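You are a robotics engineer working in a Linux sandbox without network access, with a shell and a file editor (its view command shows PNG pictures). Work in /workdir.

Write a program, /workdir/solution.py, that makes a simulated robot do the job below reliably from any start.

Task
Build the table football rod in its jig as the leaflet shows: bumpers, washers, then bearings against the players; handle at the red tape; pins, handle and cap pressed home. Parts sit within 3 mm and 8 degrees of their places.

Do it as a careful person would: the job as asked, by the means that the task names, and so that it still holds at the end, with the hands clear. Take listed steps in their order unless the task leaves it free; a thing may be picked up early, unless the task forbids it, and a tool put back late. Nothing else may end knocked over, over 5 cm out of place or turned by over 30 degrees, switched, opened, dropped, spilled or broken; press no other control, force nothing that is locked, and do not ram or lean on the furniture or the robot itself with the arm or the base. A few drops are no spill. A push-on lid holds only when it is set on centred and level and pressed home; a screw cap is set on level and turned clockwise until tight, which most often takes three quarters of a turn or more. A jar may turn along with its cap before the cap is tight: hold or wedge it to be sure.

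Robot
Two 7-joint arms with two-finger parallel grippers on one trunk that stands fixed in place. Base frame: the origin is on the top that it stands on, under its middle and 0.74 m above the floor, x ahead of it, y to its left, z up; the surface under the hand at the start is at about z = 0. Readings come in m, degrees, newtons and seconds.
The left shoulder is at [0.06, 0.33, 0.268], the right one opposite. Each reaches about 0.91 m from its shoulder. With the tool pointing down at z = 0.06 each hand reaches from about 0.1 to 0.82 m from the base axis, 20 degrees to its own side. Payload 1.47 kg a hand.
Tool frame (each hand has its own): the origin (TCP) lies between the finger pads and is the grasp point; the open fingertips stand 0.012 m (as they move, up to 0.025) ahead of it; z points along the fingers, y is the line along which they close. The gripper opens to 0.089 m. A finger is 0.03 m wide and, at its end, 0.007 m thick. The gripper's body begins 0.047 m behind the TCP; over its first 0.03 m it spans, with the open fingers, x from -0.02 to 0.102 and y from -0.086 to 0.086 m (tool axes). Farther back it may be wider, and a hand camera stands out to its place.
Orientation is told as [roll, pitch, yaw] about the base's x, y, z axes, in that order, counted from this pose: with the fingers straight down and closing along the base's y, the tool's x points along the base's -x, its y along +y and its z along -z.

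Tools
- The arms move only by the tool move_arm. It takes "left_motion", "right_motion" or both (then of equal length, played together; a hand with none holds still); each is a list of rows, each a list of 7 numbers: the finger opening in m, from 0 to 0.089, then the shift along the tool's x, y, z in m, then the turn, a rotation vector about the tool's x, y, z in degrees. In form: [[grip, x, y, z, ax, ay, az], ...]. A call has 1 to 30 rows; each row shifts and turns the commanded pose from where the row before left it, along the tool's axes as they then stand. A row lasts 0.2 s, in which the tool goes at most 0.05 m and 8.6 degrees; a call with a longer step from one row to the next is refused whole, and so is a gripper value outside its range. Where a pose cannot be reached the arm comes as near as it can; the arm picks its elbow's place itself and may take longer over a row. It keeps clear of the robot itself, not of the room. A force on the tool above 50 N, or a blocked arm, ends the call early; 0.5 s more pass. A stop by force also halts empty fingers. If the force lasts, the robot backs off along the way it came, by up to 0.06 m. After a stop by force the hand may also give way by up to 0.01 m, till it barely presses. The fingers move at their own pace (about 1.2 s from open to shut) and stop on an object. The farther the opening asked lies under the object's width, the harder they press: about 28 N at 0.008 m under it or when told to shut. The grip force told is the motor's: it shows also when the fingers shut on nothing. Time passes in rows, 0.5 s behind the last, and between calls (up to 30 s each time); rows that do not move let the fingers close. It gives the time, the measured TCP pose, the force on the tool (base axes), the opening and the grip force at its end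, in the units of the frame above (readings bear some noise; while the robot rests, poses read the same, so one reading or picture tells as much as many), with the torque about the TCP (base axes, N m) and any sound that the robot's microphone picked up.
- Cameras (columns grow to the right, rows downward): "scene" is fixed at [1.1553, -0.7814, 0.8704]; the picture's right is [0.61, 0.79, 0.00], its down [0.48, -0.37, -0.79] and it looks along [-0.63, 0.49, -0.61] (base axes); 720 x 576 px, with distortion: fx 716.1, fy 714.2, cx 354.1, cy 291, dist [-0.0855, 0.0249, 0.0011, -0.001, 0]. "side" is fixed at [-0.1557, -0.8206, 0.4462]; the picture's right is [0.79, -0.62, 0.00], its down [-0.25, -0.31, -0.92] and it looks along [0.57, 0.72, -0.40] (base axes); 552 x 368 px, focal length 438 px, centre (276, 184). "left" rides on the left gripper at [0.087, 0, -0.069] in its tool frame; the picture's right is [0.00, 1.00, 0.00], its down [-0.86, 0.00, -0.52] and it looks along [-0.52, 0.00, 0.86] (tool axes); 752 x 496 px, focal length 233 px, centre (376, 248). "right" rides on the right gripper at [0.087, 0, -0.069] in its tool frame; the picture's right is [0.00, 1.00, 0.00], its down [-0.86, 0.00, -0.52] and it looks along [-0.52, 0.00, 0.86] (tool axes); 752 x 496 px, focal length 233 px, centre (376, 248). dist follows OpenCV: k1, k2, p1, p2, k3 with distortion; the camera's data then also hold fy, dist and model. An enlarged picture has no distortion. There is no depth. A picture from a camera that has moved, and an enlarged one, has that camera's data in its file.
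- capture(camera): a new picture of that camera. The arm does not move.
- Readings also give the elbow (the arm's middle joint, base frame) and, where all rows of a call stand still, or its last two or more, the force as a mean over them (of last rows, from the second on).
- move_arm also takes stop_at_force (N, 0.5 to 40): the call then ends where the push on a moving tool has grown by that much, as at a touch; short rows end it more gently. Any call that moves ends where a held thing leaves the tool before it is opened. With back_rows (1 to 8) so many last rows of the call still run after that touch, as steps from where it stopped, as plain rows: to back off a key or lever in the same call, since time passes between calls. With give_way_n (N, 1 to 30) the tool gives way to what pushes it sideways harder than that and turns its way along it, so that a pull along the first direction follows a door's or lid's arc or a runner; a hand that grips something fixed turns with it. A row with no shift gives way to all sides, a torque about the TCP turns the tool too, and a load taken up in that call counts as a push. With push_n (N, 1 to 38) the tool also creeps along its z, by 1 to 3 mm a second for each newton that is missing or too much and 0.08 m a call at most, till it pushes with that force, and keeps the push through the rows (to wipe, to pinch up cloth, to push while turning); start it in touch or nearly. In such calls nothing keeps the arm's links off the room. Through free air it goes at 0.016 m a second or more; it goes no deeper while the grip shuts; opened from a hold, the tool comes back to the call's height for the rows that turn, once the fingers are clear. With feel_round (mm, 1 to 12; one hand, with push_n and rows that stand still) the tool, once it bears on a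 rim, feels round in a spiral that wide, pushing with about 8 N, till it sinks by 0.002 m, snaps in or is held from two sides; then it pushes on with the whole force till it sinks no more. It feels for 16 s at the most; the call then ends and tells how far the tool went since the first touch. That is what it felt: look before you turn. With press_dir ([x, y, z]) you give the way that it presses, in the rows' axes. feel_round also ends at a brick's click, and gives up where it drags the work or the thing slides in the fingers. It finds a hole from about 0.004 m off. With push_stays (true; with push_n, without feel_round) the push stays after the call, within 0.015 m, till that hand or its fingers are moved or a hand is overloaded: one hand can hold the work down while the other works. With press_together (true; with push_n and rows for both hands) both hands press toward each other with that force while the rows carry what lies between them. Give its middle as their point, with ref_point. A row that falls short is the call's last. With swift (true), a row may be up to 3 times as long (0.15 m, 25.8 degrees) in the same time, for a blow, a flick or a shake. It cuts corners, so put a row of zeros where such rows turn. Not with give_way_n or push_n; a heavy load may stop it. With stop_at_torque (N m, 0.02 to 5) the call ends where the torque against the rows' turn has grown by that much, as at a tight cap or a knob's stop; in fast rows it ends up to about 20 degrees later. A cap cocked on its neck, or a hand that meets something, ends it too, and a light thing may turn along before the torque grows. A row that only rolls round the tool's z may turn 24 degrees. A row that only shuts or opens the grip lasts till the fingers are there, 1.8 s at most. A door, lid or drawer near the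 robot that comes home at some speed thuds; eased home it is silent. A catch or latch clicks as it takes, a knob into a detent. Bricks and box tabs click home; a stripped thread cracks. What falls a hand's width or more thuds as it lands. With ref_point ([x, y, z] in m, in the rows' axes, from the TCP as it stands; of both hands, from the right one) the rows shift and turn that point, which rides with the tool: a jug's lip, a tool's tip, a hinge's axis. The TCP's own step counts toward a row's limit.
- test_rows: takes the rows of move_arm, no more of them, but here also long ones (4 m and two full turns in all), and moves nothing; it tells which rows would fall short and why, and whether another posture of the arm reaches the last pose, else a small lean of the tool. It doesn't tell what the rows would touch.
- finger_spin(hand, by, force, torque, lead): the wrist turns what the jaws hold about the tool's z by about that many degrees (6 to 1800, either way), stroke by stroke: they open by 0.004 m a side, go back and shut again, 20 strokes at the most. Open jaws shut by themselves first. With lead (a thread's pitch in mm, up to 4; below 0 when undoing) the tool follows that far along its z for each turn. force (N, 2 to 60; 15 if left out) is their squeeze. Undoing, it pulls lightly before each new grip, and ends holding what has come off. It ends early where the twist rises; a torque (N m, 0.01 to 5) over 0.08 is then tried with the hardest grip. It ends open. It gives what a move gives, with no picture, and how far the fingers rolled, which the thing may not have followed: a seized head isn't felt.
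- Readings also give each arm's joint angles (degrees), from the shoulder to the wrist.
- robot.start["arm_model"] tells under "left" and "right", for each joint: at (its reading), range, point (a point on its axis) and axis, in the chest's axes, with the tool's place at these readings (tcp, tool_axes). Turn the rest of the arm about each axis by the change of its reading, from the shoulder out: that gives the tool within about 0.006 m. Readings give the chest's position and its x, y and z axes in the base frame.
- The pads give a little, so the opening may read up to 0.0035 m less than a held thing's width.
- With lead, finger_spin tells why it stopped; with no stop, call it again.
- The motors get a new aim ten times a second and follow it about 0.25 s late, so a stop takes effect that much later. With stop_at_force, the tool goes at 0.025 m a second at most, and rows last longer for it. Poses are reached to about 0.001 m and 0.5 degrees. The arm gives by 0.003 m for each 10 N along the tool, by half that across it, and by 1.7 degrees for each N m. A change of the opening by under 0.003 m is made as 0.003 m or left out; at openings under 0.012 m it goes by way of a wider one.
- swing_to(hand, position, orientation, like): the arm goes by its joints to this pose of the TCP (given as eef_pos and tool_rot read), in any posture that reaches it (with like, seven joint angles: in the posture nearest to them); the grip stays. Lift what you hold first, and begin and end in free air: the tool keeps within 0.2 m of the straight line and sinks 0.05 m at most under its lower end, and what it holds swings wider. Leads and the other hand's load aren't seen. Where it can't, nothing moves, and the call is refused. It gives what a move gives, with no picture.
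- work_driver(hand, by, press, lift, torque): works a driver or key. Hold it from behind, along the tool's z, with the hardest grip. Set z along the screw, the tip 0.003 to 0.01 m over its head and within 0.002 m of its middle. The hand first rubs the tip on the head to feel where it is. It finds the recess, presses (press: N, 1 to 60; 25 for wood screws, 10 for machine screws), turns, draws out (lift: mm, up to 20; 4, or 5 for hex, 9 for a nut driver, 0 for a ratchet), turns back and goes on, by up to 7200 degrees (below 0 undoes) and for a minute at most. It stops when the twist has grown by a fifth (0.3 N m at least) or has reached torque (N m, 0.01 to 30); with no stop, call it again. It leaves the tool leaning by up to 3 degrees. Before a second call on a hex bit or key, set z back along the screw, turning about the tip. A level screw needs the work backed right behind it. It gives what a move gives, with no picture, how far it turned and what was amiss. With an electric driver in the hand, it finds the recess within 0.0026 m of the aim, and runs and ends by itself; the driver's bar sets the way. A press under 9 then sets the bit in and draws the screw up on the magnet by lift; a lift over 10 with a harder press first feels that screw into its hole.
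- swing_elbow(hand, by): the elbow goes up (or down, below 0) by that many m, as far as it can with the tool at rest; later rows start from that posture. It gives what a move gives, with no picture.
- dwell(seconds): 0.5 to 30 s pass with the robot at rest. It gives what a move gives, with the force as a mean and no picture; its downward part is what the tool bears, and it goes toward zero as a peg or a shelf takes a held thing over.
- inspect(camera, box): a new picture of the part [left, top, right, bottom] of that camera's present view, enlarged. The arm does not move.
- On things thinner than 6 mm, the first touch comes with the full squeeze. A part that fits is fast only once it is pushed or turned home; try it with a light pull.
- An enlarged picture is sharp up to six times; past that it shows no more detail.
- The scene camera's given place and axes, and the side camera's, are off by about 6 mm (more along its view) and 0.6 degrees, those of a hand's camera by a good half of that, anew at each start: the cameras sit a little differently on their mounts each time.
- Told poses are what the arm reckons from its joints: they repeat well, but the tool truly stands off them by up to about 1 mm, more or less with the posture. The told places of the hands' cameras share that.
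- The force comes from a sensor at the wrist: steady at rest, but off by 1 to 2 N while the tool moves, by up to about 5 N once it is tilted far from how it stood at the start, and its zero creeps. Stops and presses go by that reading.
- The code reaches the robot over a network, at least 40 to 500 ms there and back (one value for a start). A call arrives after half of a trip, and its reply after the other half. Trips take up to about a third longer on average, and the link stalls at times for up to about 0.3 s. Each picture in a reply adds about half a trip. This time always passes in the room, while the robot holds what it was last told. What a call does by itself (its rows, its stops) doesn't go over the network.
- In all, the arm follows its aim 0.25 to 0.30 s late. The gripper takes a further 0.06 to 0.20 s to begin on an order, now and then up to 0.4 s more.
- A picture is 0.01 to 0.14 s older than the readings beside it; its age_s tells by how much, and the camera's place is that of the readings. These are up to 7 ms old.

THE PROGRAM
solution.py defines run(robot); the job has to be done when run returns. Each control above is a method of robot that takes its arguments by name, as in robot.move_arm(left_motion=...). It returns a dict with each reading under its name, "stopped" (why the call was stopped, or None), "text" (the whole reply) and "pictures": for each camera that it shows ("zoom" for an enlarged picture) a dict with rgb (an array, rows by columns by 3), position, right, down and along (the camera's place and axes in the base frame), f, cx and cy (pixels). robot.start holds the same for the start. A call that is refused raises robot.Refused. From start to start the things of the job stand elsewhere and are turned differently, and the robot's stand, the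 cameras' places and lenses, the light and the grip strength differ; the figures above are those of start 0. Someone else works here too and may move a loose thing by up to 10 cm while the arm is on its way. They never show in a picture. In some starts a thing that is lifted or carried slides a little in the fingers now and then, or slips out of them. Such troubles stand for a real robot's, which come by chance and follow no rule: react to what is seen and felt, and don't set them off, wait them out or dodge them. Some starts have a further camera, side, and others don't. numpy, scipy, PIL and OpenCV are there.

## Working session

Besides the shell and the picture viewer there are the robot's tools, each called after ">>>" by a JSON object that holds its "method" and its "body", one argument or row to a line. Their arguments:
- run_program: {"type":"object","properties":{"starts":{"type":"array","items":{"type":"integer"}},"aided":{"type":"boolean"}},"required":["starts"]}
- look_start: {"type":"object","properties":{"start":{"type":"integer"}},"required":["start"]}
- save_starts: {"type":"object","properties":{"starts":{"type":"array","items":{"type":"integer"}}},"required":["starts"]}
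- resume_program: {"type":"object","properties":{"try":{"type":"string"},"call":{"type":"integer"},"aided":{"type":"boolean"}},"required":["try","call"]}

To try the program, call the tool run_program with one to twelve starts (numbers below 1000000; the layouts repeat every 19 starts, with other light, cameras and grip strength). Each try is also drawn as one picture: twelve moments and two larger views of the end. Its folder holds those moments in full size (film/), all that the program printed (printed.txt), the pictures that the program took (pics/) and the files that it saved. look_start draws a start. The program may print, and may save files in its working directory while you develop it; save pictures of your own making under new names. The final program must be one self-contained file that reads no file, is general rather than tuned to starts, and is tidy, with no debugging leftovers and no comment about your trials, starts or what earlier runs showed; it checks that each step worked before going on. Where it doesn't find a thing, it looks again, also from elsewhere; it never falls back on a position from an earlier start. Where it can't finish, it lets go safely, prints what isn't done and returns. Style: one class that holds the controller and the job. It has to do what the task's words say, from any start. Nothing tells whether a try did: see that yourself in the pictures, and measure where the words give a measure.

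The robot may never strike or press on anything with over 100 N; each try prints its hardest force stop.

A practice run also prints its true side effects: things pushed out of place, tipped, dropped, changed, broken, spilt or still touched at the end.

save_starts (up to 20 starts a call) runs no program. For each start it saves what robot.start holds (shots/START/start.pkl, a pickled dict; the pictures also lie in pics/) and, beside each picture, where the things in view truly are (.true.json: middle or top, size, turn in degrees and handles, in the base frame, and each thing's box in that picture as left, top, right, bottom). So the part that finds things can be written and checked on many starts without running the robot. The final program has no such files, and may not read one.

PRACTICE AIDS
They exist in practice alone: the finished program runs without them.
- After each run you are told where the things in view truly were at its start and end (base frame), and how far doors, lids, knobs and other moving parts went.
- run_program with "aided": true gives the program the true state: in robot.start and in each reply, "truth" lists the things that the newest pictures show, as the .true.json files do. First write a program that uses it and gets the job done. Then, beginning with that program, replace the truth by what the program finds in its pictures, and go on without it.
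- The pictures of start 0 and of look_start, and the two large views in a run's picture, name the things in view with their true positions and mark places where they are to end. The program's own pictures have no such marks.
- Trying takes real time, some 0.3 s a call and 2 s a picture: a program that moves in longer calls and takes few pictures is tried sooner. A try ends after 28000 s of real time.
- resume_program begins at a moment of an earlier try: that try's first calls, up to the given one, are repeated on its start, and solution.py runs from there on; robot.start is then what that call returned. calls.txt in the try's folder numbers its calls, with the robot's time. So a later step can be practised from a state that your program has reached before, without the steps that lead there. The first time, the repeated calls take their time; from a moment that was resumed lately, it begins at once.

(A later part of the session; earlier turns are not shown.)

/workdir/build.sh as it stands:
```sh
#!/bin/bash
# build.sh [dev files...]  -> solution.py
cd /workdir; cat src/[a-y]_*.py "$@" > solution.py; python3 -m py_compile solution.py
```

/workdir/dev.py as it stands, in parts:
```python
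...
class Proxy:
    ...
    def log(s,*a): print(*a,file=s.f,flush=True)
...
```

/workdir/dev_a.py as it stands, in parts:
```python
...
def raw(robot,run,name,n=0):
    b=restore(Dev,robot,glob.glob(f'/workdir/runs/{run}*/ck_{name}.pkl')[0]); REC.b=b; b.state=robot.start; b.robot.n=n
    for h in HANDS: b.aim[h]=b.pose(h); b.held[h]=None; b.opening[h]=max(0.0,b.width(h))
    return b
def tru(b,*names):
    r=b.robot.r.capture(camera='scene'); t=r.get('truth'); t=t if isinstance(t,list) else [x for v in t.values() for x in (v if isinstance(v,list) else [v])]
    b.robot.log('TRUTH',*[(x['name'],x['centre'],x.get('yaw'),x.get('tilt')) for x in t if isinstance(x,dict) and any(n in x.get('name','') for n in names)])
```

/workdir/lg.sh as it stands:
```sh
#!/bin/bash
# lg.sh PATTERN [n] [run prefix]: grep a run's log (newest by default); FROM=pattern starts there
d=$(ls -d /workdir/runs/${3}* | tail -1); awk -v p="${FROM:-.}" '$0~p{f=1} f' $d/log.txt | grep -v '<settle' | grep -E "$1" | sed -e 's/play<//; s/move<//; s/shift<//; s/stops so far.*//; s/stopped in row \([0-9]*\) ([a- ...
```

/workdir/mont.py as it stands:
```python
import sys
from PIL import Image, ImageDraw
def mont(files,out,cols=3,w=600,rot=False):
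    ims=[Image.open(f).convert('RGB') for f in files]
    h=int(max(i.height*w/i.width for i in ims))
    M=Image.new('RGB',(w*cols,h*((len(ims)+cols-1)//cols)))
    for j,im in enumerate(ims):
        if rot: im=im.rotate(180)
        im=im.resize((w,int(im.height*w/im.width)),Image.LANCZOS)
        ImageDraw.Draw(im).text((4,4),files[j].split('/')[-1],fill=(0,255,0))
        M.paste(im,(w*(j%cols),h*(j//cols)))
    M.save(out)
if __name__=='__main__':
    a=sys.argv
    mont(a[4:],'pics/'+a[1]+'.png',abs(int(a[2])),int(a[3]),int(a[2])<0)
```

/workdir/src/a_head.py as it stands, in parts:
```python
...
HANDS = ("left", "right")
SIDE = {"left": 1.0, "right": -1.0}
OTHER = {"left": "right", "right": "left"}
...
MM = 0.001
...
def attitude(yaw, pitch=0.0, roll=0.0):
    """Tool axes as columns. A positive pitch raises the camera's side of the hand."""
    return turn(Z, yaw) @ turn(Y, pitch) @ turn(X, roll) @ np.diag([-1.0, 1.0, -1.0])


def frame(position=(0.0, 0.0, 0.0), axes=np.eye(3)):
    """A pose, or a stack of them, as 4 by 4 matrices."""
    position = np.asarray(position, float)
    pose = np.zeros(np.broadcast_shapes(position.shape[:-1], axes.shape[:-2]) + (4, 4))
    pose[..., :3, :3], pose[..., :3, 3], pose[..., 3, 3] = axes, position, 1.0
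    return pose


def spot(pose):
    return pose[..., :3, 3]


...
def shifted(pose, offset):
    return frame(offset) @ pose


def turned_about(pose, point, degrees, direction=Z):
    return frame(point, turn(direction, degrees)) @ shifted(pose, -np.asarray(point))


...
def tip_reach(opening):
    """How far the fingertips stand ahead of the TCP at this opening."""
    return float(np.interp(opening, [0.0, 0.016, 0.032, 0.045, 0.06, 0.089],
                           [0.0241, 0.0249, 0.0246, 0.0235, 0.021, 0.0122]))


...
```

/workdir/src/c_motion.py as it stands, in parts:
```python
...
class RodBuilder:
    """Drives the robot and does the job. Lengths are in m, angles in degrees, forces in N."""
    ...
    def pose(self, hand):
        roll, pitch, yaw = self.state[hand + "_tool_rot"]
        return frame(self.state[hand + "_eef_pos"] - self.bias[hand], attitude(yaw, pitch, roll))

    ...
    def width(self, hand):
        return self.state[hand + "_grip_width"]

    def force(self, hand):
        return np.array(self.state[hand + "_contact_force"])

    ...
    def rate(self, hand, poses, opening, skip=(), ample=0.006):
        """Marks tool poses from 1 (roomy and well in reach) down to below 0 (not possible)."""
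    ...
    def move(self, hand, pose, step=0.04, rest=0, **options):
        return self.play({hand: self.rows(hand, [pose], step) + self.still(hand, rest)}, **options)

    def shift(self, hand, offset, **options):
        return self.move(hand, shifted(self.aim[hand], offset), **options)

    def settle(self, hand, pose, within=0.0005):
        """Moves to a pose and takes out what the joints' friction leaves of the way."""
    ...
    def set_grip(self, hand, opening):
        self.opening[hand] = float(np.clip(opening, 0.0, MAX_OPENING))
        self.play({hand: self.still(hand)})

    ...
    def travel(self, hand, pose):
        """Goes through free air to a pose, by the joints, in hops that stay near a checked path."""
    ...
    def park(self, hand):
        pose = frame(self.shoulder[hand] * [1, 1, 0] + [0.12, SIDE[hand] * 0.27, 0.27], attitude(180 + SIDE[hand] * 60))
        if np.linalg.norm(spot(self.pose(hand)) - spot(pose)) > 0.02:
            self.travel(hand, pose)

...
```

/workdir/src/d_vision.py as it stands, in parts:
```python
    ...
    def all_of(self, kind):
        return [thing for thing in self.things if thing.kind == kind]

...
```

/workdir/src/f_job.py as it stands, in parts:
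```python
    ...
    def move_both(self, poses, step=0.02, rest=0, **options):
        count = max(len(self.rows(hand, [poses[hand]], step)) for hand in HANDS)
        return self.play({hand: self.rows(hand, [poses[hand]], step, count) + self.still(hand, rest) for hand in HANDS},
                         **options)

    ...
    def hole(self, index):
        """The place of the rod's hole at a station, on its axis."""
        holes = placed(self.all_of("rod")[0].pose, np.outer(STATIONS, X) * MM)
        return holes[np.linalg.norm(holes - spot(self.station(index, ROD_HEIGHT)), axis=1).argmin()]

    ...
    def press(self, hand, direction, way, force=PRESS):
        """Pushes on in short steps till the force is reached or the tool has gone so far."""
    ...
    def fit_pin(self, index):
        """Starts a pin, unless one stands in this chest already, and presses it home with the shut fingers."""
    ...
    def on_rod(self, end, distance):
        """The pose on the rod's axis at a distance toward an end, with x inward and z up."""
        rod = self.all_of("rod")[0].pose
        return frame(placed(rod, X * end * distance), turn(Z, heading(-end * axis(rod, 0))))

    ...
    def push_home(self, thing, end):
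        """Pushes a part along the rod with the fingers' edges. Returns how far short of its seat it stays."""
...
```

```bash
cd /workdir; W=140 CUT=head ./lg.sh "press|TRUTH|heard|STOP|marks|PLAN|thread<fit_on_end.*N|Stopped" 40 036 | sed 's/_run_code<_run_module_as_main//'; python3 mont.py m0 1 700 runs/036*/k0.png
```

```text
  PLAN cap 1 right via [140.   0.  11.] 0.40 w22 dem0.00
996 1464s feel_down<feel_down <2.0N> R p[140.4,1.5,30.6] r[-0.1,-0.1,-60.1] F[-0.1,0.5,0.9] w22.1/28  STOP r11
  PLAN cap 1 right direct 1.08 w22 dem0.10
1044 1517s rel<thread <4.0N> R p[310.8,358.3,64.7] r[0.2,15.1,-90.1] F[0.2,1.8,-0.2] w22.3/22  STOP r7
TRUTH ('player rod',[0.31,-0.071,0.046],0,90) ('end cap',[0.31,0.363,0.046],-7.0,90)
1045 1518s press<rel  R p[310.4,358.0,65.8] r[0.2,15.4,-90.0] F[-0.2,5.0,-0.6] w22.3/23   
1046 1519s press<rel  R p[309.9,357.8,66.3] r[0.2,15.7,-90.0] F[0.3,9.1,-0.7] w22.3/22   
1047 1520s press<rel  R p[309.3,357.5,67.8] r[0.2,15.8,-90.0] F[-0.1,10.5,-0.6] w22.3/22   
1048 1521s press<rel  R p[309.4,357.4,67.6] r[0.2,15.9,-89.9] F[-0.4,11.4,-0.3] w22.3/22   
1049 1522s press<rel  R p[309.4,357.6,68.5] r[0.2,16.1,-89.9] F[0.3,13.3,-0.7] w22.3/23   
1050 1522s press<rel  R p[309.3,357.5,68.8] r[0.2,16.1,-89.9] F[0.2,14.6,-0.9] w22.3/23   
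1051 1523s press<rel  R p[309.0,357.4,69.0] r[0.3,16.3,-89.9] F[1.0,16.3,-0.7] w22.3/23   
TRUTH ('player rod',[0.309,-0.072,0.047],7.0,90) ('end cap',[0.308,0.363,0.05],67.0,91)
1072 1555s push_home<fit_on_end <5.0N> L p[312.3,389.6,61.2] r[-0.1,-0.1,-90.4] F[-0.9,1.2,0.2] w0.0/22  STOP r11
1073 1557s press<push_home  L p[312.4,388.9,61.9] r[0.1,0.4,-90.0] F[-1.3,12.6,0.3] w0.0/22   
1074 1558s press<push_home  L p[312.9,388.5,62.0] r[0.3,0.6,-89.9] F[-1.9,21.5,0.2] w0.0/22   
1075 1558s press<push_home  L p[313.4,388.2,62.8] r[0.3,0.9,-89.8] F[-2.0,29.8,0] w0.0/22   
1076 1559s press<push_home  L p[313.7,388.2,63.0] r[0.4,0.8,-89.8] F[-1.5,29.4,0] w0.0/22   
1077 1560s press<push_home  L p[314.4,388.0,62.7] r[0.4,0.9,-89.7] F[-1.6,33.1,0] w0.0/22   
TRUTH ('player rod',[0.31,-0.071,0.046],0,90) ('end cap',[0.311,0.363,0.045],-1.0,90)
```

View /workdir/pics/m0.png

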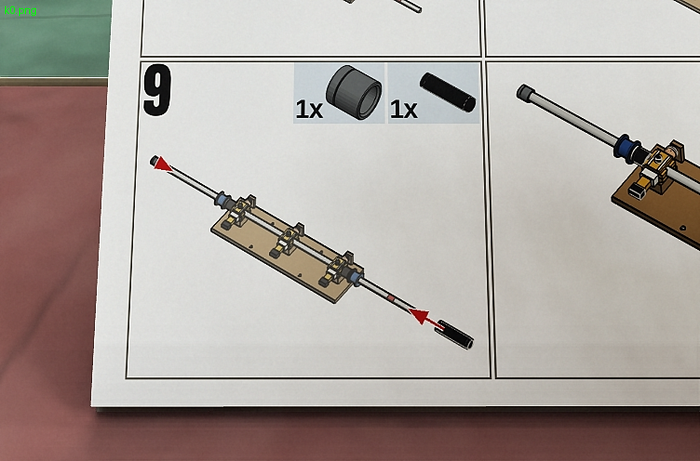

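```bash
cd /workdir; cat > dev_r.py <<'E'
def run(robot):
    b=raw(robot,'028','handle',1038); h='left'; b.opening[h]=0.0
    b.shift(h,Y*0.004); b.shift(h,Z*0.05); b.set_grip(h,0.04)
    c=np.array([.3102,.3635,.0455]); up=frame(c+Z*(tip_reach(.022)-.007),attitude(90.0))
    b.travel(h,shifted(turned_about(up,c,20,Y),Z*0.04)); tot=20; out=[]
    for stroke in range(9):
        b.settle(h,turned_about(up,c,20,Y)); b.set_grip(h,0.0)
        for a in (7,-7,-20):
            t=turned_about(up,c,a,Y); b.move(h,shifted(t,Y*0.005)); b.shift(h,-Y*0.008,step=0.001,stop_at_force=4.0); y0=spot(b.pose(h))[1]
            s=False
            for i in range(3):
                if b.force(h)[1]>13: break
                b.shift(h,-Y*0.001,step=0.002); s|='heard' in b.state['text']
            b.robot.log('ROLL',tot+a-20,'%.1f %.1f F%.0f'%(y0*1e3,spot(b.pose(h))[1]*1e3,b.force(h)[1]),s)
            b.move(h,frame(spot(t)*[1,0,1]+Y*y0,t[:3,:3]))
            if s: return
        tot-=40; b.set_grip(h,0.032)
E
./build.sh dev.py dev_a.py dev_r.py
```

```text
(no output)
```

>>> {"method": "resume_program", "body": {
  "try": "028_start0",
  "call": 1038
}}

```text
start 0: the program ran to its end; ended at 1782 s after 219 calls; force stops 0; side effects: none; picture: runs/037_start0/film.png
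truly, at the start (base frame, m): football player middle [0.297, 0.191, 0.013], turned -80.0 degrees; player chest middle [0.409, -0.06, 0.007], turned 160.0 degrees; football player middle [0.39, 0.269, 0.013], turned -92.0 degrees; player chest middle [0.125, 0.084, 0.007], turned 155.0 degrees; football player middle [0.366, 0.362, 0.013], turned -84.0 degrees; player chest middle [0.454, -0.184, 0.007], turned 79.0 degrees; player rod middle [0.188, -0.07, 0.022], turned 90.0 degrees; rod bumper middle [0.405, -0.27, 0.019], turned 90.0 degrees; rod bumper middle [0.473, -0.27, 0.019], turned 90.0 degrees; rod washer middle [0.405, -0.318, 0.021], turned 90.0 degrees; rod washer middle [0.473, -0.318, 0.021], turned 90.0 degrees; rod bearing middle [0.405, -0.366, 0.025], turned -126.0 degrees; rod bearing middle [0.473, -0.366, 0.025], turned -126.0 degrees; end cap middle [0.473, -0.439, 0.017], turned -90.0 degrees; push pin middle [0.572, -0.318, 0.004], turned 173.0 degrees; push pin middle [0.611, -0.364, 0.004], turned 61.0 degrees
truly, at the end (base frame, m): football player middle [0.295, -0.071, 0.043], turned -90.0 degrees; player chest middle [0.309, -0.071, 0.053], turned -90.0 degrees; football player middle [0.295, -0.241, 0.043], turned -90.0 degrees; player chest middle [0.309, 0.099, 0.053], turned 90.0 degrees; football player middle [0.296, 0.099, 0.043], turned -90.0 degrees; player chest middle [0.309, -0.24, 0.053], turned -91.0 degrees; player rod middle [0.309, -0.071, 0.045], turned 0.0 degrees; rod bumper middle [0.309, -0.272, 0.045], turned 0.0 degrees; rod bumper middle [0.309, 0.13, 0.045], turned 180.0 degrees; rod washer middle [0.309, 0.144, 0.045], turned 180.0 degrees; rod bearing middle [0.309, 0.16, 0.045], turned 0.0 degrees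; rod bearing middle [0.309, -0.302, 0.045], turned 0.0 degrees; end cap middle [0.31, 0.363, 0.045], turned -180.0 degrees; push pin middle [0.31, 0.099, 0.051], turned -60.0 degrees; push pin middle [0.309, -0.241, 0.051], turned -76.0 degrees; push pin middle [0.309, -0.071, 0.051], turned -44.0 degrees
```

```bash
cd /workdir; grep -h -E "ROLL" runs/037*/log.txt | sed 's/ROLL//; s/False//' | tr '\n' ';'; grep -c heard runs/037*/log.txt
```

```text
 7 363.4 363.0 F11 ; -7 363.3 362.9 F12 ; -20 363.6 363.2 F7 ; -33 362.6 362.4 F8 ; -47 362.6 362.4 F6 ; -60 362.7 362.5 F6 ; -73 363.0 362.7 F8 ; -87 363.4 363.1 F8 ; -100 363.4 363.1 F7 ; -113 362.7 362.4 F8 ; -127 362.8 362.4 F9 ; -140 362.6 362.3 F6 ; -153 364.1 363.8 F8 ; -167 363.9 363.6 F7 ; -180 364.3 363.6 F6 ; -193 363.2 362.9 F8 ; -207 363.3 363.1 F6 ; -220 363.2 362.9 F6 ; -233 363.8 363.5 F8 ; -247 363.7 363.5 F7 ; -260 363.8 363.6 F6 ; -273 363.2 362.9 F8 ; -287 363.4 363.1 F7 ; -300 363.2 363.0 F6 ; -313 363.9 363.6 F8 ; -327 363.6 363.3 F7 ; -340 363.5 363.3 F6 ;0
```

```bash
cd /workdir; cat > dev_r.py <<'E'
def run(robot):
    b=raw(robot,'028','handle',1060); b.shift('left',Z*0.0)
    hd=RodBuilder.handiest
    def only(hand):
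        def f(stages,opening,skip):
            b.park(OTHER[hand]); m=np.min([b.rate(hand,p,opening,skip) for p in stages],0); assert m.max()>0
            return hand,stages[0][m.argmax()]
        return f
    for hand,i in (('left',2),('right',2),('right',0)):
        b.handiest=only(hand); b.robot.log('TRY',hand,i,b.fit_pin(i))
    b.handiest=only('left'); cap=b.all_of('cap')[0]; cap.pose=b.on_rod(1,.44); b.push_home(cap,1)
E
./build.sh dev.py dev_a.py dev_r.py
```

```text
(no output)
```

>>> {"method": "resume_program", "body": {
  "try": "028_start0",
  "call": 1060
}}

```text
start 0: the program ran to its end; ended at 1667 s after 84 calls; force stops 1, the hardest at 50 N; side effects: none; picture: runs/038_start0/film.png
truly, at the start (base frame, m): football player middle [0.297, 0.191, 0.013], turned -80.0 degrees; player chest middle [0.409, -0.06, 0.007], turned 160.0 degrees; football player middle [0.39, 0.269, 0.013], turned -92.0 degrees; player chest middle [0.125, 0.084, 0.007], turned 155.0 degrees; football player middle [0.366, 0.362, 0.013], turned -84.0 degrees; player chest middle [0.454, -0.184, 0.007], turned 79.0 degrees; player rod middle [0.188, -0.07, 0.022], turned 90.0 degrees; rod bumper middle [0.405, -0.27, 0.019], turned 90.0 degrees; rod bumper middle [0.473, -0.27, 0.019], turned 90.0 degrees; rod washer middle [0.405, -0.318, 0.021], turned 90.0 degrees; rod washer middle [0.473, -0.318, 0.021], turned 90.0 degrees; rod bearing middle [0.405, -0.366, 0.025], turned -126.0 degrees; rod bearing middle [0.473, -0.366, 0.025], turned -126.0 degrees; end cap middle [0.473, -0.439, 0.017], turned -90.0 degrees; push pin middle [0.572, -0.318, 0.004], turned 173.0 degrees; push pin middle [0.611, -0.364, 0.004], turned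 61.0 degrees
truly, at the end (base frame, m): football player middle [0.296, -0.071, 0.043], turned -90.0 degrees; player chest middle [0.31, -0.071, 0.053], turned -90.0 degrees; football player middle [0.296, -0.241, 0.043], turned -90.0 degrees; player chest middle [0.311, 0.099, 0.053], turned 90.0 degrees; football player middle [0.297, 0.099, 0.043], turned -90.0 degrees; player chest middle [0.31, -0.24, 0.053], turned -91.0 degrees; player rod middle [0.31, -0.071, 0.046], turned 0.0 degrees; rod bumper middle [0.31, -0.272, 0.045], turned 0.0 degrees; rod bumper middle [0.311, 0.131, 0.045], turned -180.0 degrees; rod washer middle [0.31, -0.286, 0.045], turned 0.0 degrees; rod washer middle [0.311, 0.144, 0.045], turned 180.0 degrees; rod bearing middle [0.311, 0.161, 0.045], turned 0.0 degrees; rod bearing middle [0.31, -0.302, 0.045], turned 0.0 degrees; end cap middle [0.311, 0.363, 0.045], turned 180.0 degrees; push pin middle [0.311, 0.099, 0.05], turned -60.0 degrees; push pin middle [0.31, -0.241, 0.05], turned -77.0 degrees
```

```bash
cd /workdir; W=125 CUT=head ./lg.sh "press|TRY|heard|STOP" 40 038 | sed 's/_run_code<_run_module_as_main//'
```

```text
1067 1566s fit_pin <4.0N> L p[310.7,100.2,93.2] r[0.1,0.1,0.1] F[-0.5,-0.2,0.9] w0.0/21  STOP r16
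1068 1567s press<fit_pin  L p[310.9,99.9,93.0] r[0,0.0,0.2] F[-2.2,1.6,9.5] w0.0/22   
1069 1568s press<fit_pin  L p[311.1,99.7,92.9] r[0,0.0,0.2] F[-4.6,3.7,16.8] w0.0/22   
1070 1570s press<fit_pin  L p[311.3,99.3,92.8] r[0,0.0,0.2] F[-6.6,5.6,22.0] w0.0/22   
1071 1570s press<fit_pin  L p[311.4,99.1,92.8] r[0.1,0.1,0.2] F[-8.5,7.4,27.0] w0.0/22   
1072 1571s press<fit_pin  L p[311.4,99.0,92.8] r[0.1,0.1,0.1] F[-9.4,8.4,29.7] w0.0/22   
1073 1572s press<fit_pin  L p[311.5,99.1,92.7] r[0,0.1,0.1] F[-9.7,6.1,27.6] w0.0/22   
1074 1573s press<fit_pin  L p[311.9,99.0,92.7] r[0,0.1,0] F[-10.7,6.8,30.5] w0.0/22   
1075 1574s press<fit_pin  L p[311.9,98.8,93.1] r[0.1,0.1,0.1] F[-1.4,0.8,1.8] w0.0/22  STOP stopped in row 1 (left hand): the
TRY left 2 True
1090 1598s fit_pin <4.0N> R p[310.3,99.9,92.5] r[0,0.1,0] F[-0.3,0,1.6] w0.0/23  STOP r16
1091 1600s press<fit_pin  R p[310.4,100.3,92.4] r[0.2,-0.1,0] F[-1.1,-1.6,7.9] w0.0/22   
1092 1601s press<fit_pin  R p[310.6,100.8,92.3] r[0.2,-0.1,0] F[-2.7,-4.2,13.8] w0.0/22   
1093 1602s press<fit_pin  R p[310.8,101.1,92.2] r[0.3,0,0.1] F[-5.2,-6.2,19.6] w0.0/22   
1094 1603s press<fit_pin  R p[310.8,101.5,92.0] r[0.4,-0.1,0.1] F[-5.8,-7.5,24.6] w0.0/22   
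1095 1604s press<fit_pin  R p[310.9,101.8,92.0] r[0.4,-0.1,0.1] F[-6.3,-8.3,26.6] w0.0/22   
1096 1604s press<fit_pin  R p[310.8,102.2,92.3] r[0.4,-0.1,0.1] F[-6.8,-9.1,28.6] w0.0/22   
1097 1605s press<fit_pin  R p[310.8,102.5,92.3] r[0.3,-0.1,0.1] F[-7.5,-10.2,30.7] w0.0/22   
1098 1606s press<fit_pin  R p[310.9,102.7,92.3] r[0.4,-0.1,0.1] F[-7.4,-10.0,30.6] w0.0/22   
1099 1607s press<fit_pin  R p[310.8,102.7,92.3] r[0.4,-0.2,0.1] F[-6.8,-9.7,31.8] w0.0/22   
1100 1608s press<fit_pin  R p[311.0,102.9,92.0] r[0.4,-0.2,0.1] F[-7.4,-10.6,33.6] w0.0/22   
TRY right 2 True
1115 1631s fit_pin <4.0N> R p[310.4,-239.0,92.9] r[0,0.2,45.1] F[-0.3,0.4,1.6] w0.0/22  STOP r16
1116 1632s press<fit_pin  R p[310.8,-238.7,92.7] r[0,0.3,45.1] F[-3.8,-1.1,11.4] w0.0/22   
1117 1633s press<fit_pin  R p[311.7,-238.7,92.6] r[-0.1,0.2,45.1] F[-5.2,-2.4,18.5] w0.0/22   
1118 1634s press<fit_pin  R p[312.0,-238.6,92.4] r[-0.1,0.2,45.1] F[-7.2,-3.4,23.5] w0.0/22   
1119 1635s press<fit_pin  R p[312.2,-238.5,92.4] r[-0.1,0.3,45.1] F[-8.7,-3.8,26.5] w0.0/22   
1120 1636s press<fit_pin  R p[312.3,-238.2,92.3] r[0,0.3,45.1] F[-10.0,-4.2,29.4] w0.0/22   
1121 1637s press<fit_pin  R p[312.4,-238.1,92.3] r[0,0.4,45.1] F[-11.2,-4.7,32.0] w0.0/22   
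1122 1638s press<fit_pin  R p[312.4,-238.3,92.2] r[0,0.3,45.2] F[-11.5,-3.3,33.8] w0.0/22   
TRY right 0 True
1137 1660s push_home <5.0N> L p[310.1,389.4,61.3] r[0,-0.2,-90.0] F[-0.9,1.7,0.2] w0.0/22  STOP r12
1138 1661s press<push_home  L p[310.6,388.9,61.6] r[0.1,0.2,-89.8] F[-2.0,13.4,0] w0.0/22   
1139 1662s press<push_home  L p[310.6,388.7,62.1] r[0.2,0.6,-89.8] F[-2.4,24.6,-0.1] w0.0/22   
1140 1663s press<push_home  L p[311.0,388.4,62.3] r[0.1,0.8,-89.8] F[-3.1,29.0,-0.1] w0.0/22   
1141 1664s press<push_home  L p[311.5,388.2,62.7] r[0.2,0.9,-89.7] F[-2.7,31.9,0.3] w0.0/22   
1142 1665s press<push_home  L p[311.7,388.1,62.9] r[0.3,0.9,-89.6] F[-2.5,34.9,1.1] w0.0/22   
```

```bash
cd /workdir; grep -c heard runs/038*/log.txt; grep "^1075" runs/038*/log.txt | cut -c100-520; cat > dev_r.py <<'E'
def run(robot):
    b=raw(robot,'028','handle',1060)
    for h,i in (('left',2),('right',1),('right',0)):
        b.park(OTHER[h]); p=b.hole(i); t=frame([p[0],p[1],.0615+tip_reach(.012)],attitude(0.0))
        b.set_grip(h,0.024); b.travel(h,shifted(t,Z*.04)); b.settle(h,t); b.set_grip(h,0.004); f=[]
        for k in range(4): b.shift(h,Z*0.001,step=.002); f.append((round(spot(b.pose(h))[2]*1e3,1),b.force(h)[2]))
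        b.robot.log('PULL',i,b.width(h),f); b.settle(h,t); b.set_grip(h,0.024); b.shift(h,Z*.05)
E
./build.sh dev.py dev_a.py dev_r.py
```

```text
0
 w0.0/22  STOP stopped in row 1 (left hand): the force on the tool passed its limit at 50 N (the readings are from after the stop); the commanded pose is now the mea 
```

>>> {"method": "resume_program", "body": {
  "try": "028_start0",
  "call": 1060
}}

```text
start 0: the program ran to its end; ended at 1615 s after 44 calls; force stops 0; side effects: none; picture: runs/039_start0/film.png
truly, at the start (base frame, m): football player middle [0.297, 0.191, 0.013], turned -80.0 degrees; player chest middle [0.409, -0.06, 0.007], turned 160.0 degrees; football player middle [0.39, 0.269, 0.013], turned -92.0 degrees; player chest middle [0.125, 0.084, 0.007], turned 155.0 degrees; football player middle [0.366, 0.362, 0.013], turned -84.0 degrees; player chest middle [0.454, -0.184, 0.007], turned 79.0 degrees; player rod middle [0.188, -0.07, 0.022], turned 90.0 degrees; rod bumper middle [0.405, -0.27, 0.019], turned 90.0 degrees; rod bumper middle [0.473, -0.27, 0.019], turned 90.0 degrees; rod washer middle [0.405, -0.318, 0.021], turned 90.0 degrees; rod washer middle [0.473, -0.318, 0.021], turned 90.0 degrees; rod bearing middle [0.405, -0.366, 0.025], turned -126.0 degrees; rod bearing middle [0.473, -0.366, 0.025], turned -126.0 degrees; end cap middle [0.473, -0.439, 0.017], turned -90.0 degrees; push pin middle [0.572, -0.318, 0.004], turned 173.0 degrees; push pin middle [0.611, -0.364, 0.004], turned 61.0 degrees
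truly, at the end (base frame, m): football player middle [0.296, -0.071, 0.043], turned -90.0 degrees; player chest middle [0.31, -0.071, 0.053], turned -90.0 degrees; football player middle [0.296, -0.241, 0.043], turned -90.0 degrees; player chest middle [0.31, 0.099, 0.053], turned 90.0 degrees; football player middle [0.296, 0.099, 0.043], turned -90.0 degrees; player chest middle [0.31, -0.24, 0.053], turned -91.0 degrees; player rod middle [0.31, -0.071, 0.045], turned 0.0 degrees; rod bumper middle [0.31, -0.272, 0.045], turned 0.0 degrees; rod bumper middle [0.31, 0.131, 0.045], turned -180.0 degrees; rod washer middle [0.31, -0.285, 0.045], turned 0.0 degrees; rod washer middle [0.31, 0.145, 0.045], turned 180.0 degrees; rod bearing middle [0.31, 0.161, 0.045], turned 0.0 degrees; rod bearing middle [0.31, -0.302, 0.045], turned 0.0 degrees; end cap middle [0.31, 0.367, 0.045], turned -162.0 degrees; push pin middle [0.31, 0.099, 0.051], turned -60.0 degrees; push pin middle [0.31, -0.241, 0.051], turned -76.0 degrees
```

```bash
cd /workdir; grep -E "PULL|heard" runs/039*/log.txt | sed 's/np.float64//g' | cut -c1-200
```

```text
PULL 2 0.0115 [((87.2), (-0.5)), ((88.1), (-0.6)), ((89.2), (-3.2)), ((89.9), (-3.2))]
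PULL 1 0.012 [((86.2), (-1.8)), ((86.9), (-2.9)), ((88.3), (-3.2)), ((89.3), (-5.6))]
PULL 0 0.012 [((87.1), (0.1)), ((88.1), (-0.1)), ((89.0), (-2.5)), ((89.9), (-2.5))]
```

```bash
cd /workdir; cat > dev_r.py <<'E'
def run(robot):
    b=raw(robot,'028','handle',1118); b.opening['right']=0.0; h='left'; R='right'
    play=b.play
    def p(*a,**k):
        r=play(*a,**k)
        if 'heard' in b.state['text']: raise SystemExit
        return r
    b.play=p; L=b.robot.log
    try:
        b.move(R,shifted(b.pose(R),-Y*0.004)); b.settle(R,frame([.3095,-.569,.056],attitude(-90.0)))
        t=frame([.310,.396,.056],attitude(90.0)); b.set_grip(h,0.0); b.travel(h,shifted(t,Z*.05)); b.settle(h,t)
        b.shift(h,-Y*0.008,step=0.001,stop_at_force=3.0); b.shift(R,Y*0.008,step=0.001,stop_at_force=3.0)
        for i in range(14):
            if max(abs(b.force(h)[1]),abs(b.force(R)[1]))>38: break
            b.move_both({h:shifted(b.aim[h],-Y*0.0008),R:shifted(b.aim[R],Y*0.0016)})
            if i%3==2: tru(b,'cap','player rod')
        tru(b,'cap','player rod'); L('BOTH',b.force(h),b.force(R))
        b.move_both({h:t,R:frame([.3095,-.572,.056],attitude(-90.0))})
        for d in (Z*1,Z*2,Z*3.5,X*2+Z*1.5,-X*2+Z*1.5):
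            b.settle(h,t); b.shift(h,-Y*0.01,step=0.001,stop_at_force=2.0); b.shift(h,-Y*0.0005); b.shift(h,d*MM,step=0.0007); f=b.force(h); b.press(h,-Y,0.01,28.0); L('RUB',d,f,b.force(h))
        b.settle(h,t); b.shift(h,-Y*0.013,step=0.013); L('FAST',b.force(h)); b.settle(h,t)
    except SystemExit: L('HEARD')
E
./build.sh dev.py dev_a.py dev_r.py
```

```text
(no output)
```

>>> {"method": "resume_program", "body": {
  "try": "028_start0",
  "call": 1118,
  "aided": true
}}

```text
start 0: the program ran to its end; ended at 1715 s after 86 calls; force stops 0; side effects: none; picture: runs/040_start0/film.png
truly, at the start (base frame, m): football player middle [0.297, 0.191, 0.013], turned -80.0 degrees; player chest middle [0.409, -0.06, 0.007], turned 160.0 degrees; football player middle [0.39, 0.269, 0.013], turned -92.0 degrees; player chest middle [0.125, 0.084, 0.007], turned 155.0 degrees; football player middle [0.366, 0.362, 0.013], turned -84.0 degrees; player chest middle [0.454, -0.184, 0.007], turned 79.0 degrees; player rod middle [0.188, -0.07, 0.022], turned 90.0 degrees; rod bumper middle [0.405, -0.27, 0.019], turned 90.0 degrees; rod bumper middle [0.473, -0.27, 0.019], turned 90.0 degrees; rod washer middle [0.405, -0.318, 0.021], turned 90.0 degrees; rod washer middle [0.473, -0.318, 0.021], turned 90.0 degrees; rod bearing middle [0.405, -0.366, 0.025], turned -126.0 degrees; rod bearing middle [0.473, -0.366, 0.025], turned -126.0 degrees; end cap middle [0.473, -0.439, 0.017], turned -90.0 degrees; push pin middle [0.572, -0.318, 0.004], turned 173.0 degrees; push pin middle [0.611, -0.364, 0.004], turned 61.0 degrees
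truly, at the end (base frame, m): football player middle [0.297, -0.071, 0.044], turned -90.0 degrees; player chest middle [0.311, -0.071, 0.054], turned -91.0 degrees; football player middle [0.295, -0.241, 0.043], turned -90.0 degrees; player chest middle [0.311, 0.099, 0.056], turned 90.0 degrees; football player middle [0.299, 0.099, 0.044], turned -90.0 degrees; player chest middle [0.309, -0.24, 0.053], turned -91.0 degrees; player rod middle [0.311, -0.071, 0.047], turned 8.0 degrees; rod bumper middle [0.309, -0.273, 0.044], turned 8.0 degrees; rod bumper middle [0.313, 0.131, 0.048], turned 179.0 degrees; rod washer middle [0.313, 0.144, 0.048], turned 179.0 degrees; rod bearing middle [0.313, 0.161, 0.048], turned 8.0 degrees; rod bearing middle [0.309, -0.303, 0.044], turned 8.0 degrees; end cap middle [0.315, 0.363, 0.049], turned 179.0 degrees; push pin middle [0.312, 0.099, 0.053], turned -60.0 degrees; push pin middle [0.309, -0.241, 0.05], turned -77.0 degrees; push pin middle [0.311, -0.071, 0.051], turned -44.0 degrees
```

```bash
cd /workdir; grep -E "^(BOTH|RUB|FAST|HEARD|TRUTH)|heard" runs/040*/log.txt | cut -c1-220
```

```text
TRUTH ('player rod', [0.311, -0.069, 0.048], 18.0, 91) ('end cap', [0.312, 0.366, 0.053], 180.0, 90)
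TRUTH ('player rod', [0.311, -0.069, 0.048], 19.0, 91) ('end cap', [0.312, 0.366, 0.053], 180.0, 90)
TRUTH ('player rod', [0.311, -0.069, 0.049], 16.0, 91) ('end cap', [0.313, 0.366, 0.053], 180.0, 90)
TRUTH ('player rod', [0.312, -0.069, 0.049], 16.0, 90) ('end cap', [0.313, 0.366, 0.053], 179.0, 90)
BOTH [-3.5 34.8  0. ] [ -3.7 -38.6  -2.7]
RUB [0. 0. 1.] [0.  0.5 0.1] [-0.7 27.8  0.3]
RUB [0. 0. 2.] [-0.6  0.2  0.1] [-1.2 28.2 -0.5]
RUB [0.  0.  3.5] [-0.4  2.5 -0.3] [-2.  30.2 -0.8]
RUB [2.  0.  1.5] [-1.1  2.9 -0.5] [-2.8 30.9  0. ]
RUB [-2.   0.   1.5] [-0.4  1.   0.4] [-2.4 28.7  0.1]
FAST [-1.8 21.3  0. ]
```

```bash
cd /workdir; cat > dev_r.py <<'E'
def run(robot):
    b=raw(robot,'028','handle',1120); b.opening['right']=0.0; h='left'; R='right'
    play=b.play
    def p(*a,**k):
        r=play(*a,**k)
        if 'heard' in b.state['text']: raise SystemExit
        return r
    b.play=p; L=b.robot.log
    try:
        b.shift(R,-Y*0.012); tr=frame([.3095,-.575,.056],attitude(-90.0)); b.settle(R,tr)
        t=frame([.310,.399,.056],attitude(90.0)); b.set_grip(h,0.0); b.travel(h,shifted(t,Z*.05)); b.settle(h,t)
        b.shift(R,Y*0.014,step=0.001,stop_at_force=3.0); b.shift(h,-Y*0.012,step=0.001,stop_at_force=3.0); tru(b,'cap','player rod')
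        for i in range(14):
            if max(abs(b.force(h)[1]),abs(b.force(R)[1]))>38: break
            e={k:(spot(q)-spot(b.pose(k)))*[.5,0,.5] for k,q in ((h,t),(R,tr))}
            b.move_both({h:shifted(b.aim[h],-Y*0.0008+e[h]),R:shifted(b.aim[R],Y*0.0012+e[R])})
            if i%3==2: tru(b,'cap','player rod')
        L('BOTH',b.force(h),b.force(R))
        b.move_both({k:shifted(b.pose(k),Y*SIDE[k]*0.008) for k in HANDS}); b.shift(R,Z*0.06); tru(b,'cap','player rod')
        for d in (Z*0.7,Z*1.5,Z*2.5):
            b.settle(h,t); b.shift(h,-Y*0.012,step=0.001,stop_at_force=2.0)
            while b.force(h)[1]<1.5: b.shift(h,-Y*0.0004)
            b.shift(h,d*MM,step=0.0007); f=b.force(h); b.press(h,-Y,0.01,28.0); L('RUB',d,f,b.force(h)); b.move(h,shifted(b.pose(h),Y*0.006))
        c=np.array([.3102,.3635,.0455]); up=frame(c+Z*(tip_reach(.022)-.007),attitude(90.0)); tot=20
        for stroke in range(16):
            b.shift(h,Z*0.04); b.set_grip(h,0.034); b.move(h,shifted(turned_about(up,c,11.25,Y),Z*0.03)); b.move(h,turned_about(up,c,11.25,Y),step=.01); b.set_grip(h,0.0)
            b.move(h,turned_about(up,c,-11.25 if stroke else -8.75,Y)); tot-=22.5 if stroke else 20; b.set_grip(h,0.034); b.shift(h,Z*0.035); b.set_grip(h,0.0)
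            b.move(h,shifted(t,Z*0.04)); b.move(h,t,step=.01); b.shift(h,-Y*0.012,step=0.001,stop_at_force=4.0); L('ROLL',tot); b.press(h,-Y,0.01,27.0); b.move(h,shifted(b.pose(h),Y*0.006))
    except SystemExit: L('HEARD')
E
./build.sh dev.py dev_a.py dev_r.py
```

```text
(no output)
```

>>> {"method": "resume_program", "body": {
  "try": "028_start0",
  "call": 1120,
  "aided": true
}}

```text
start 0: the program ran to its end; ended at 2096 s after 382 calls; force stops 0; side effects: none; picture: runs/041_start0/film.png
truly, at the start (base frame, m): football player middle [0.297, 0.191, 0.013], turned -80.0 degrees; player chest middle [0.409, -0.06, 0.007], turned 160.0 degrees; football player middle [0.39, 0.269, 0.013], turned -92.0 degrees; player chest middle [0.125, 0.084, 0.007], turned 155.0 degrees; football player middle [0.366, 0.362, 0.013], turned -84.0 degrees; player chest middle [0.454, -0.184, 0.007], turned 79.0 degrees; player rod middle [0.188, -0.07, 0.022], turned 90.0 degrees; rod bumper middle [0.405, -0.27, 0.019], turned 90.0 degrees; rod bumper middle [0.473, -0.27, 0.019], turned 90.0 degrees; rod washer middle [0.405, -0.318, 0.021], turned 90.0 degrees; rod washer middle [0.473, -0.318, 0.021], turned 90.0 degrees; rod bearing middle [0.405, -0.366, 0.025], turned -126.0 degrees; rod bearing middle [0.473, -0.366, 0.025], turned -126.0 degrees; end cap middle [0.473, -0.439, 0.017], turned -90.0 degrees; push pin middle [0.572, -0.318, 0.004], turned 173.0 degrees; push pin middle [0.611, -0.364, 0.004], turned 61.0 degrees
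truly, at the end (base frame, m): football player middle [0.296, -0.071, 0.043], turned -90.0 degrees; player chest middle [0.31, -0.071, 0.053], turned -90.0 degrees; football player middle [0.295, -0.241, 0.043], turned -90.0 degrees; player chest middle [0.31, 0.099, 0.053], turned 90.0 degrees; football player middle [0.297, 0.099, 0.043], turned -90.0 degrees; player chest middle [0.309, -0.24, 0.053], turned -91.0 degrees; player rod middle [0.31, -0.071, 0.046], turned 0.0 degrees; rod bumper middle [0.309, -0.273, 0.045], turned 0.0 degrees; rod bumper middle [0.311, 0.131, 0.045], turned 180.0 degrees; rod washer middle [0.311, 0.144, 0.045], turned 180.0 degrees; rod bearing middle [0.311, 0.161, 0.045], turned 0.0 degrees; rod bearing middle [0.309, -0.303, 0.045], turned 0.0 degrees; end cap middle [0.312, 0.363, 0.045], turned 180.0 degrees; push pin middle [0.311, 0.099, 0.051], turned -60.0 degrees; push pin middle [0.309, -0.241, 0.05], turned -77.0 degrees; push pin middle [0.31, -0.071, 0.051], turned -44.0 degrees
```

```bash
cd /workdir; grep -E "^(BOTH|RUB|FAST|HEARD|TRUTH)|heard" runs/041*/log.txt | cut -c1-220;  grep -E "^ROLL" runs/041*/log.txt | tr '\n' ' '
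```

```text
TRUTH ('player rod', [0.31, -0.069, 0.045], 0.0, 90) ('end cap', [0.309, 0.365, 0.045], 180.0, 90)
TRUTH ('player rod', [0.31, -0.069, 0.046], 0.0, 90) ('end cap', [0.309, 0.366, 0.045], 180.0, 90)
TRUTH ('player rod', [0.31, -0.07, 0.046], -1.0, 90) ('end cap', [0.309, 0.365, 0.045], 180.0, 90)
TRUTH ('player rod', [0.311, -0.07, 0.046], -1.0, 90) ('end cap', [0.31, 0.365, 0.045], 179.0, 90)
TRUTH ('player rod', [0.31, -0.07, 0.046], -1.0, 90) ('end cap', [0.31, 0.365, 0.046], 179.0, 90)
BOTH [-0.9 37.7  1.5] [ -3.  -36.    0.6]
TRUTH ('player rod', [0.31, -0.069, 0.045], 0.0, 90) ('end cap', [0.309, 0.365, 0.045], -180.0, 90)
RUB [0.  0.  0.7] [-0.4  2.6 -0.1] [-1.5 34.1 -0.5]
RUB [0.  0.  1.5] [-0.2  3.5 -1.1] [-1.6 33.6 -1. ]
RUB [0.  0.  2.5] [-0.5  5.2 -1.1] [-2.2 33.1  0.4]
ROLL 0 ROLL -22.5 ROLL -45.0 ROLL -67.5 ROLL -90.0 ROLL -112.5 ROLL -135.0 ROLL -157.5 ROLL -180.0 ROLL -202.5 ROLL -225.0 ROLL -247.5 ROLL -270.0 ROLL -292.5 ROLL -315.0 ROLL -337.5 
```

```bash
cd /workdir; python3 -c "
import cv2; im=cv2.imread('runs/041_start0/film.png'); print(im.shape); h=im.shape[0]; cv2.imwrite('pics/m0.png',im[int(h*.55):])"; ls runs/041_start0/film | tail -4
```

```text
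(1000, 1280, 3)
08_1840s.png
09_1938s.png
10_2041s.png
11_2096s.png
```

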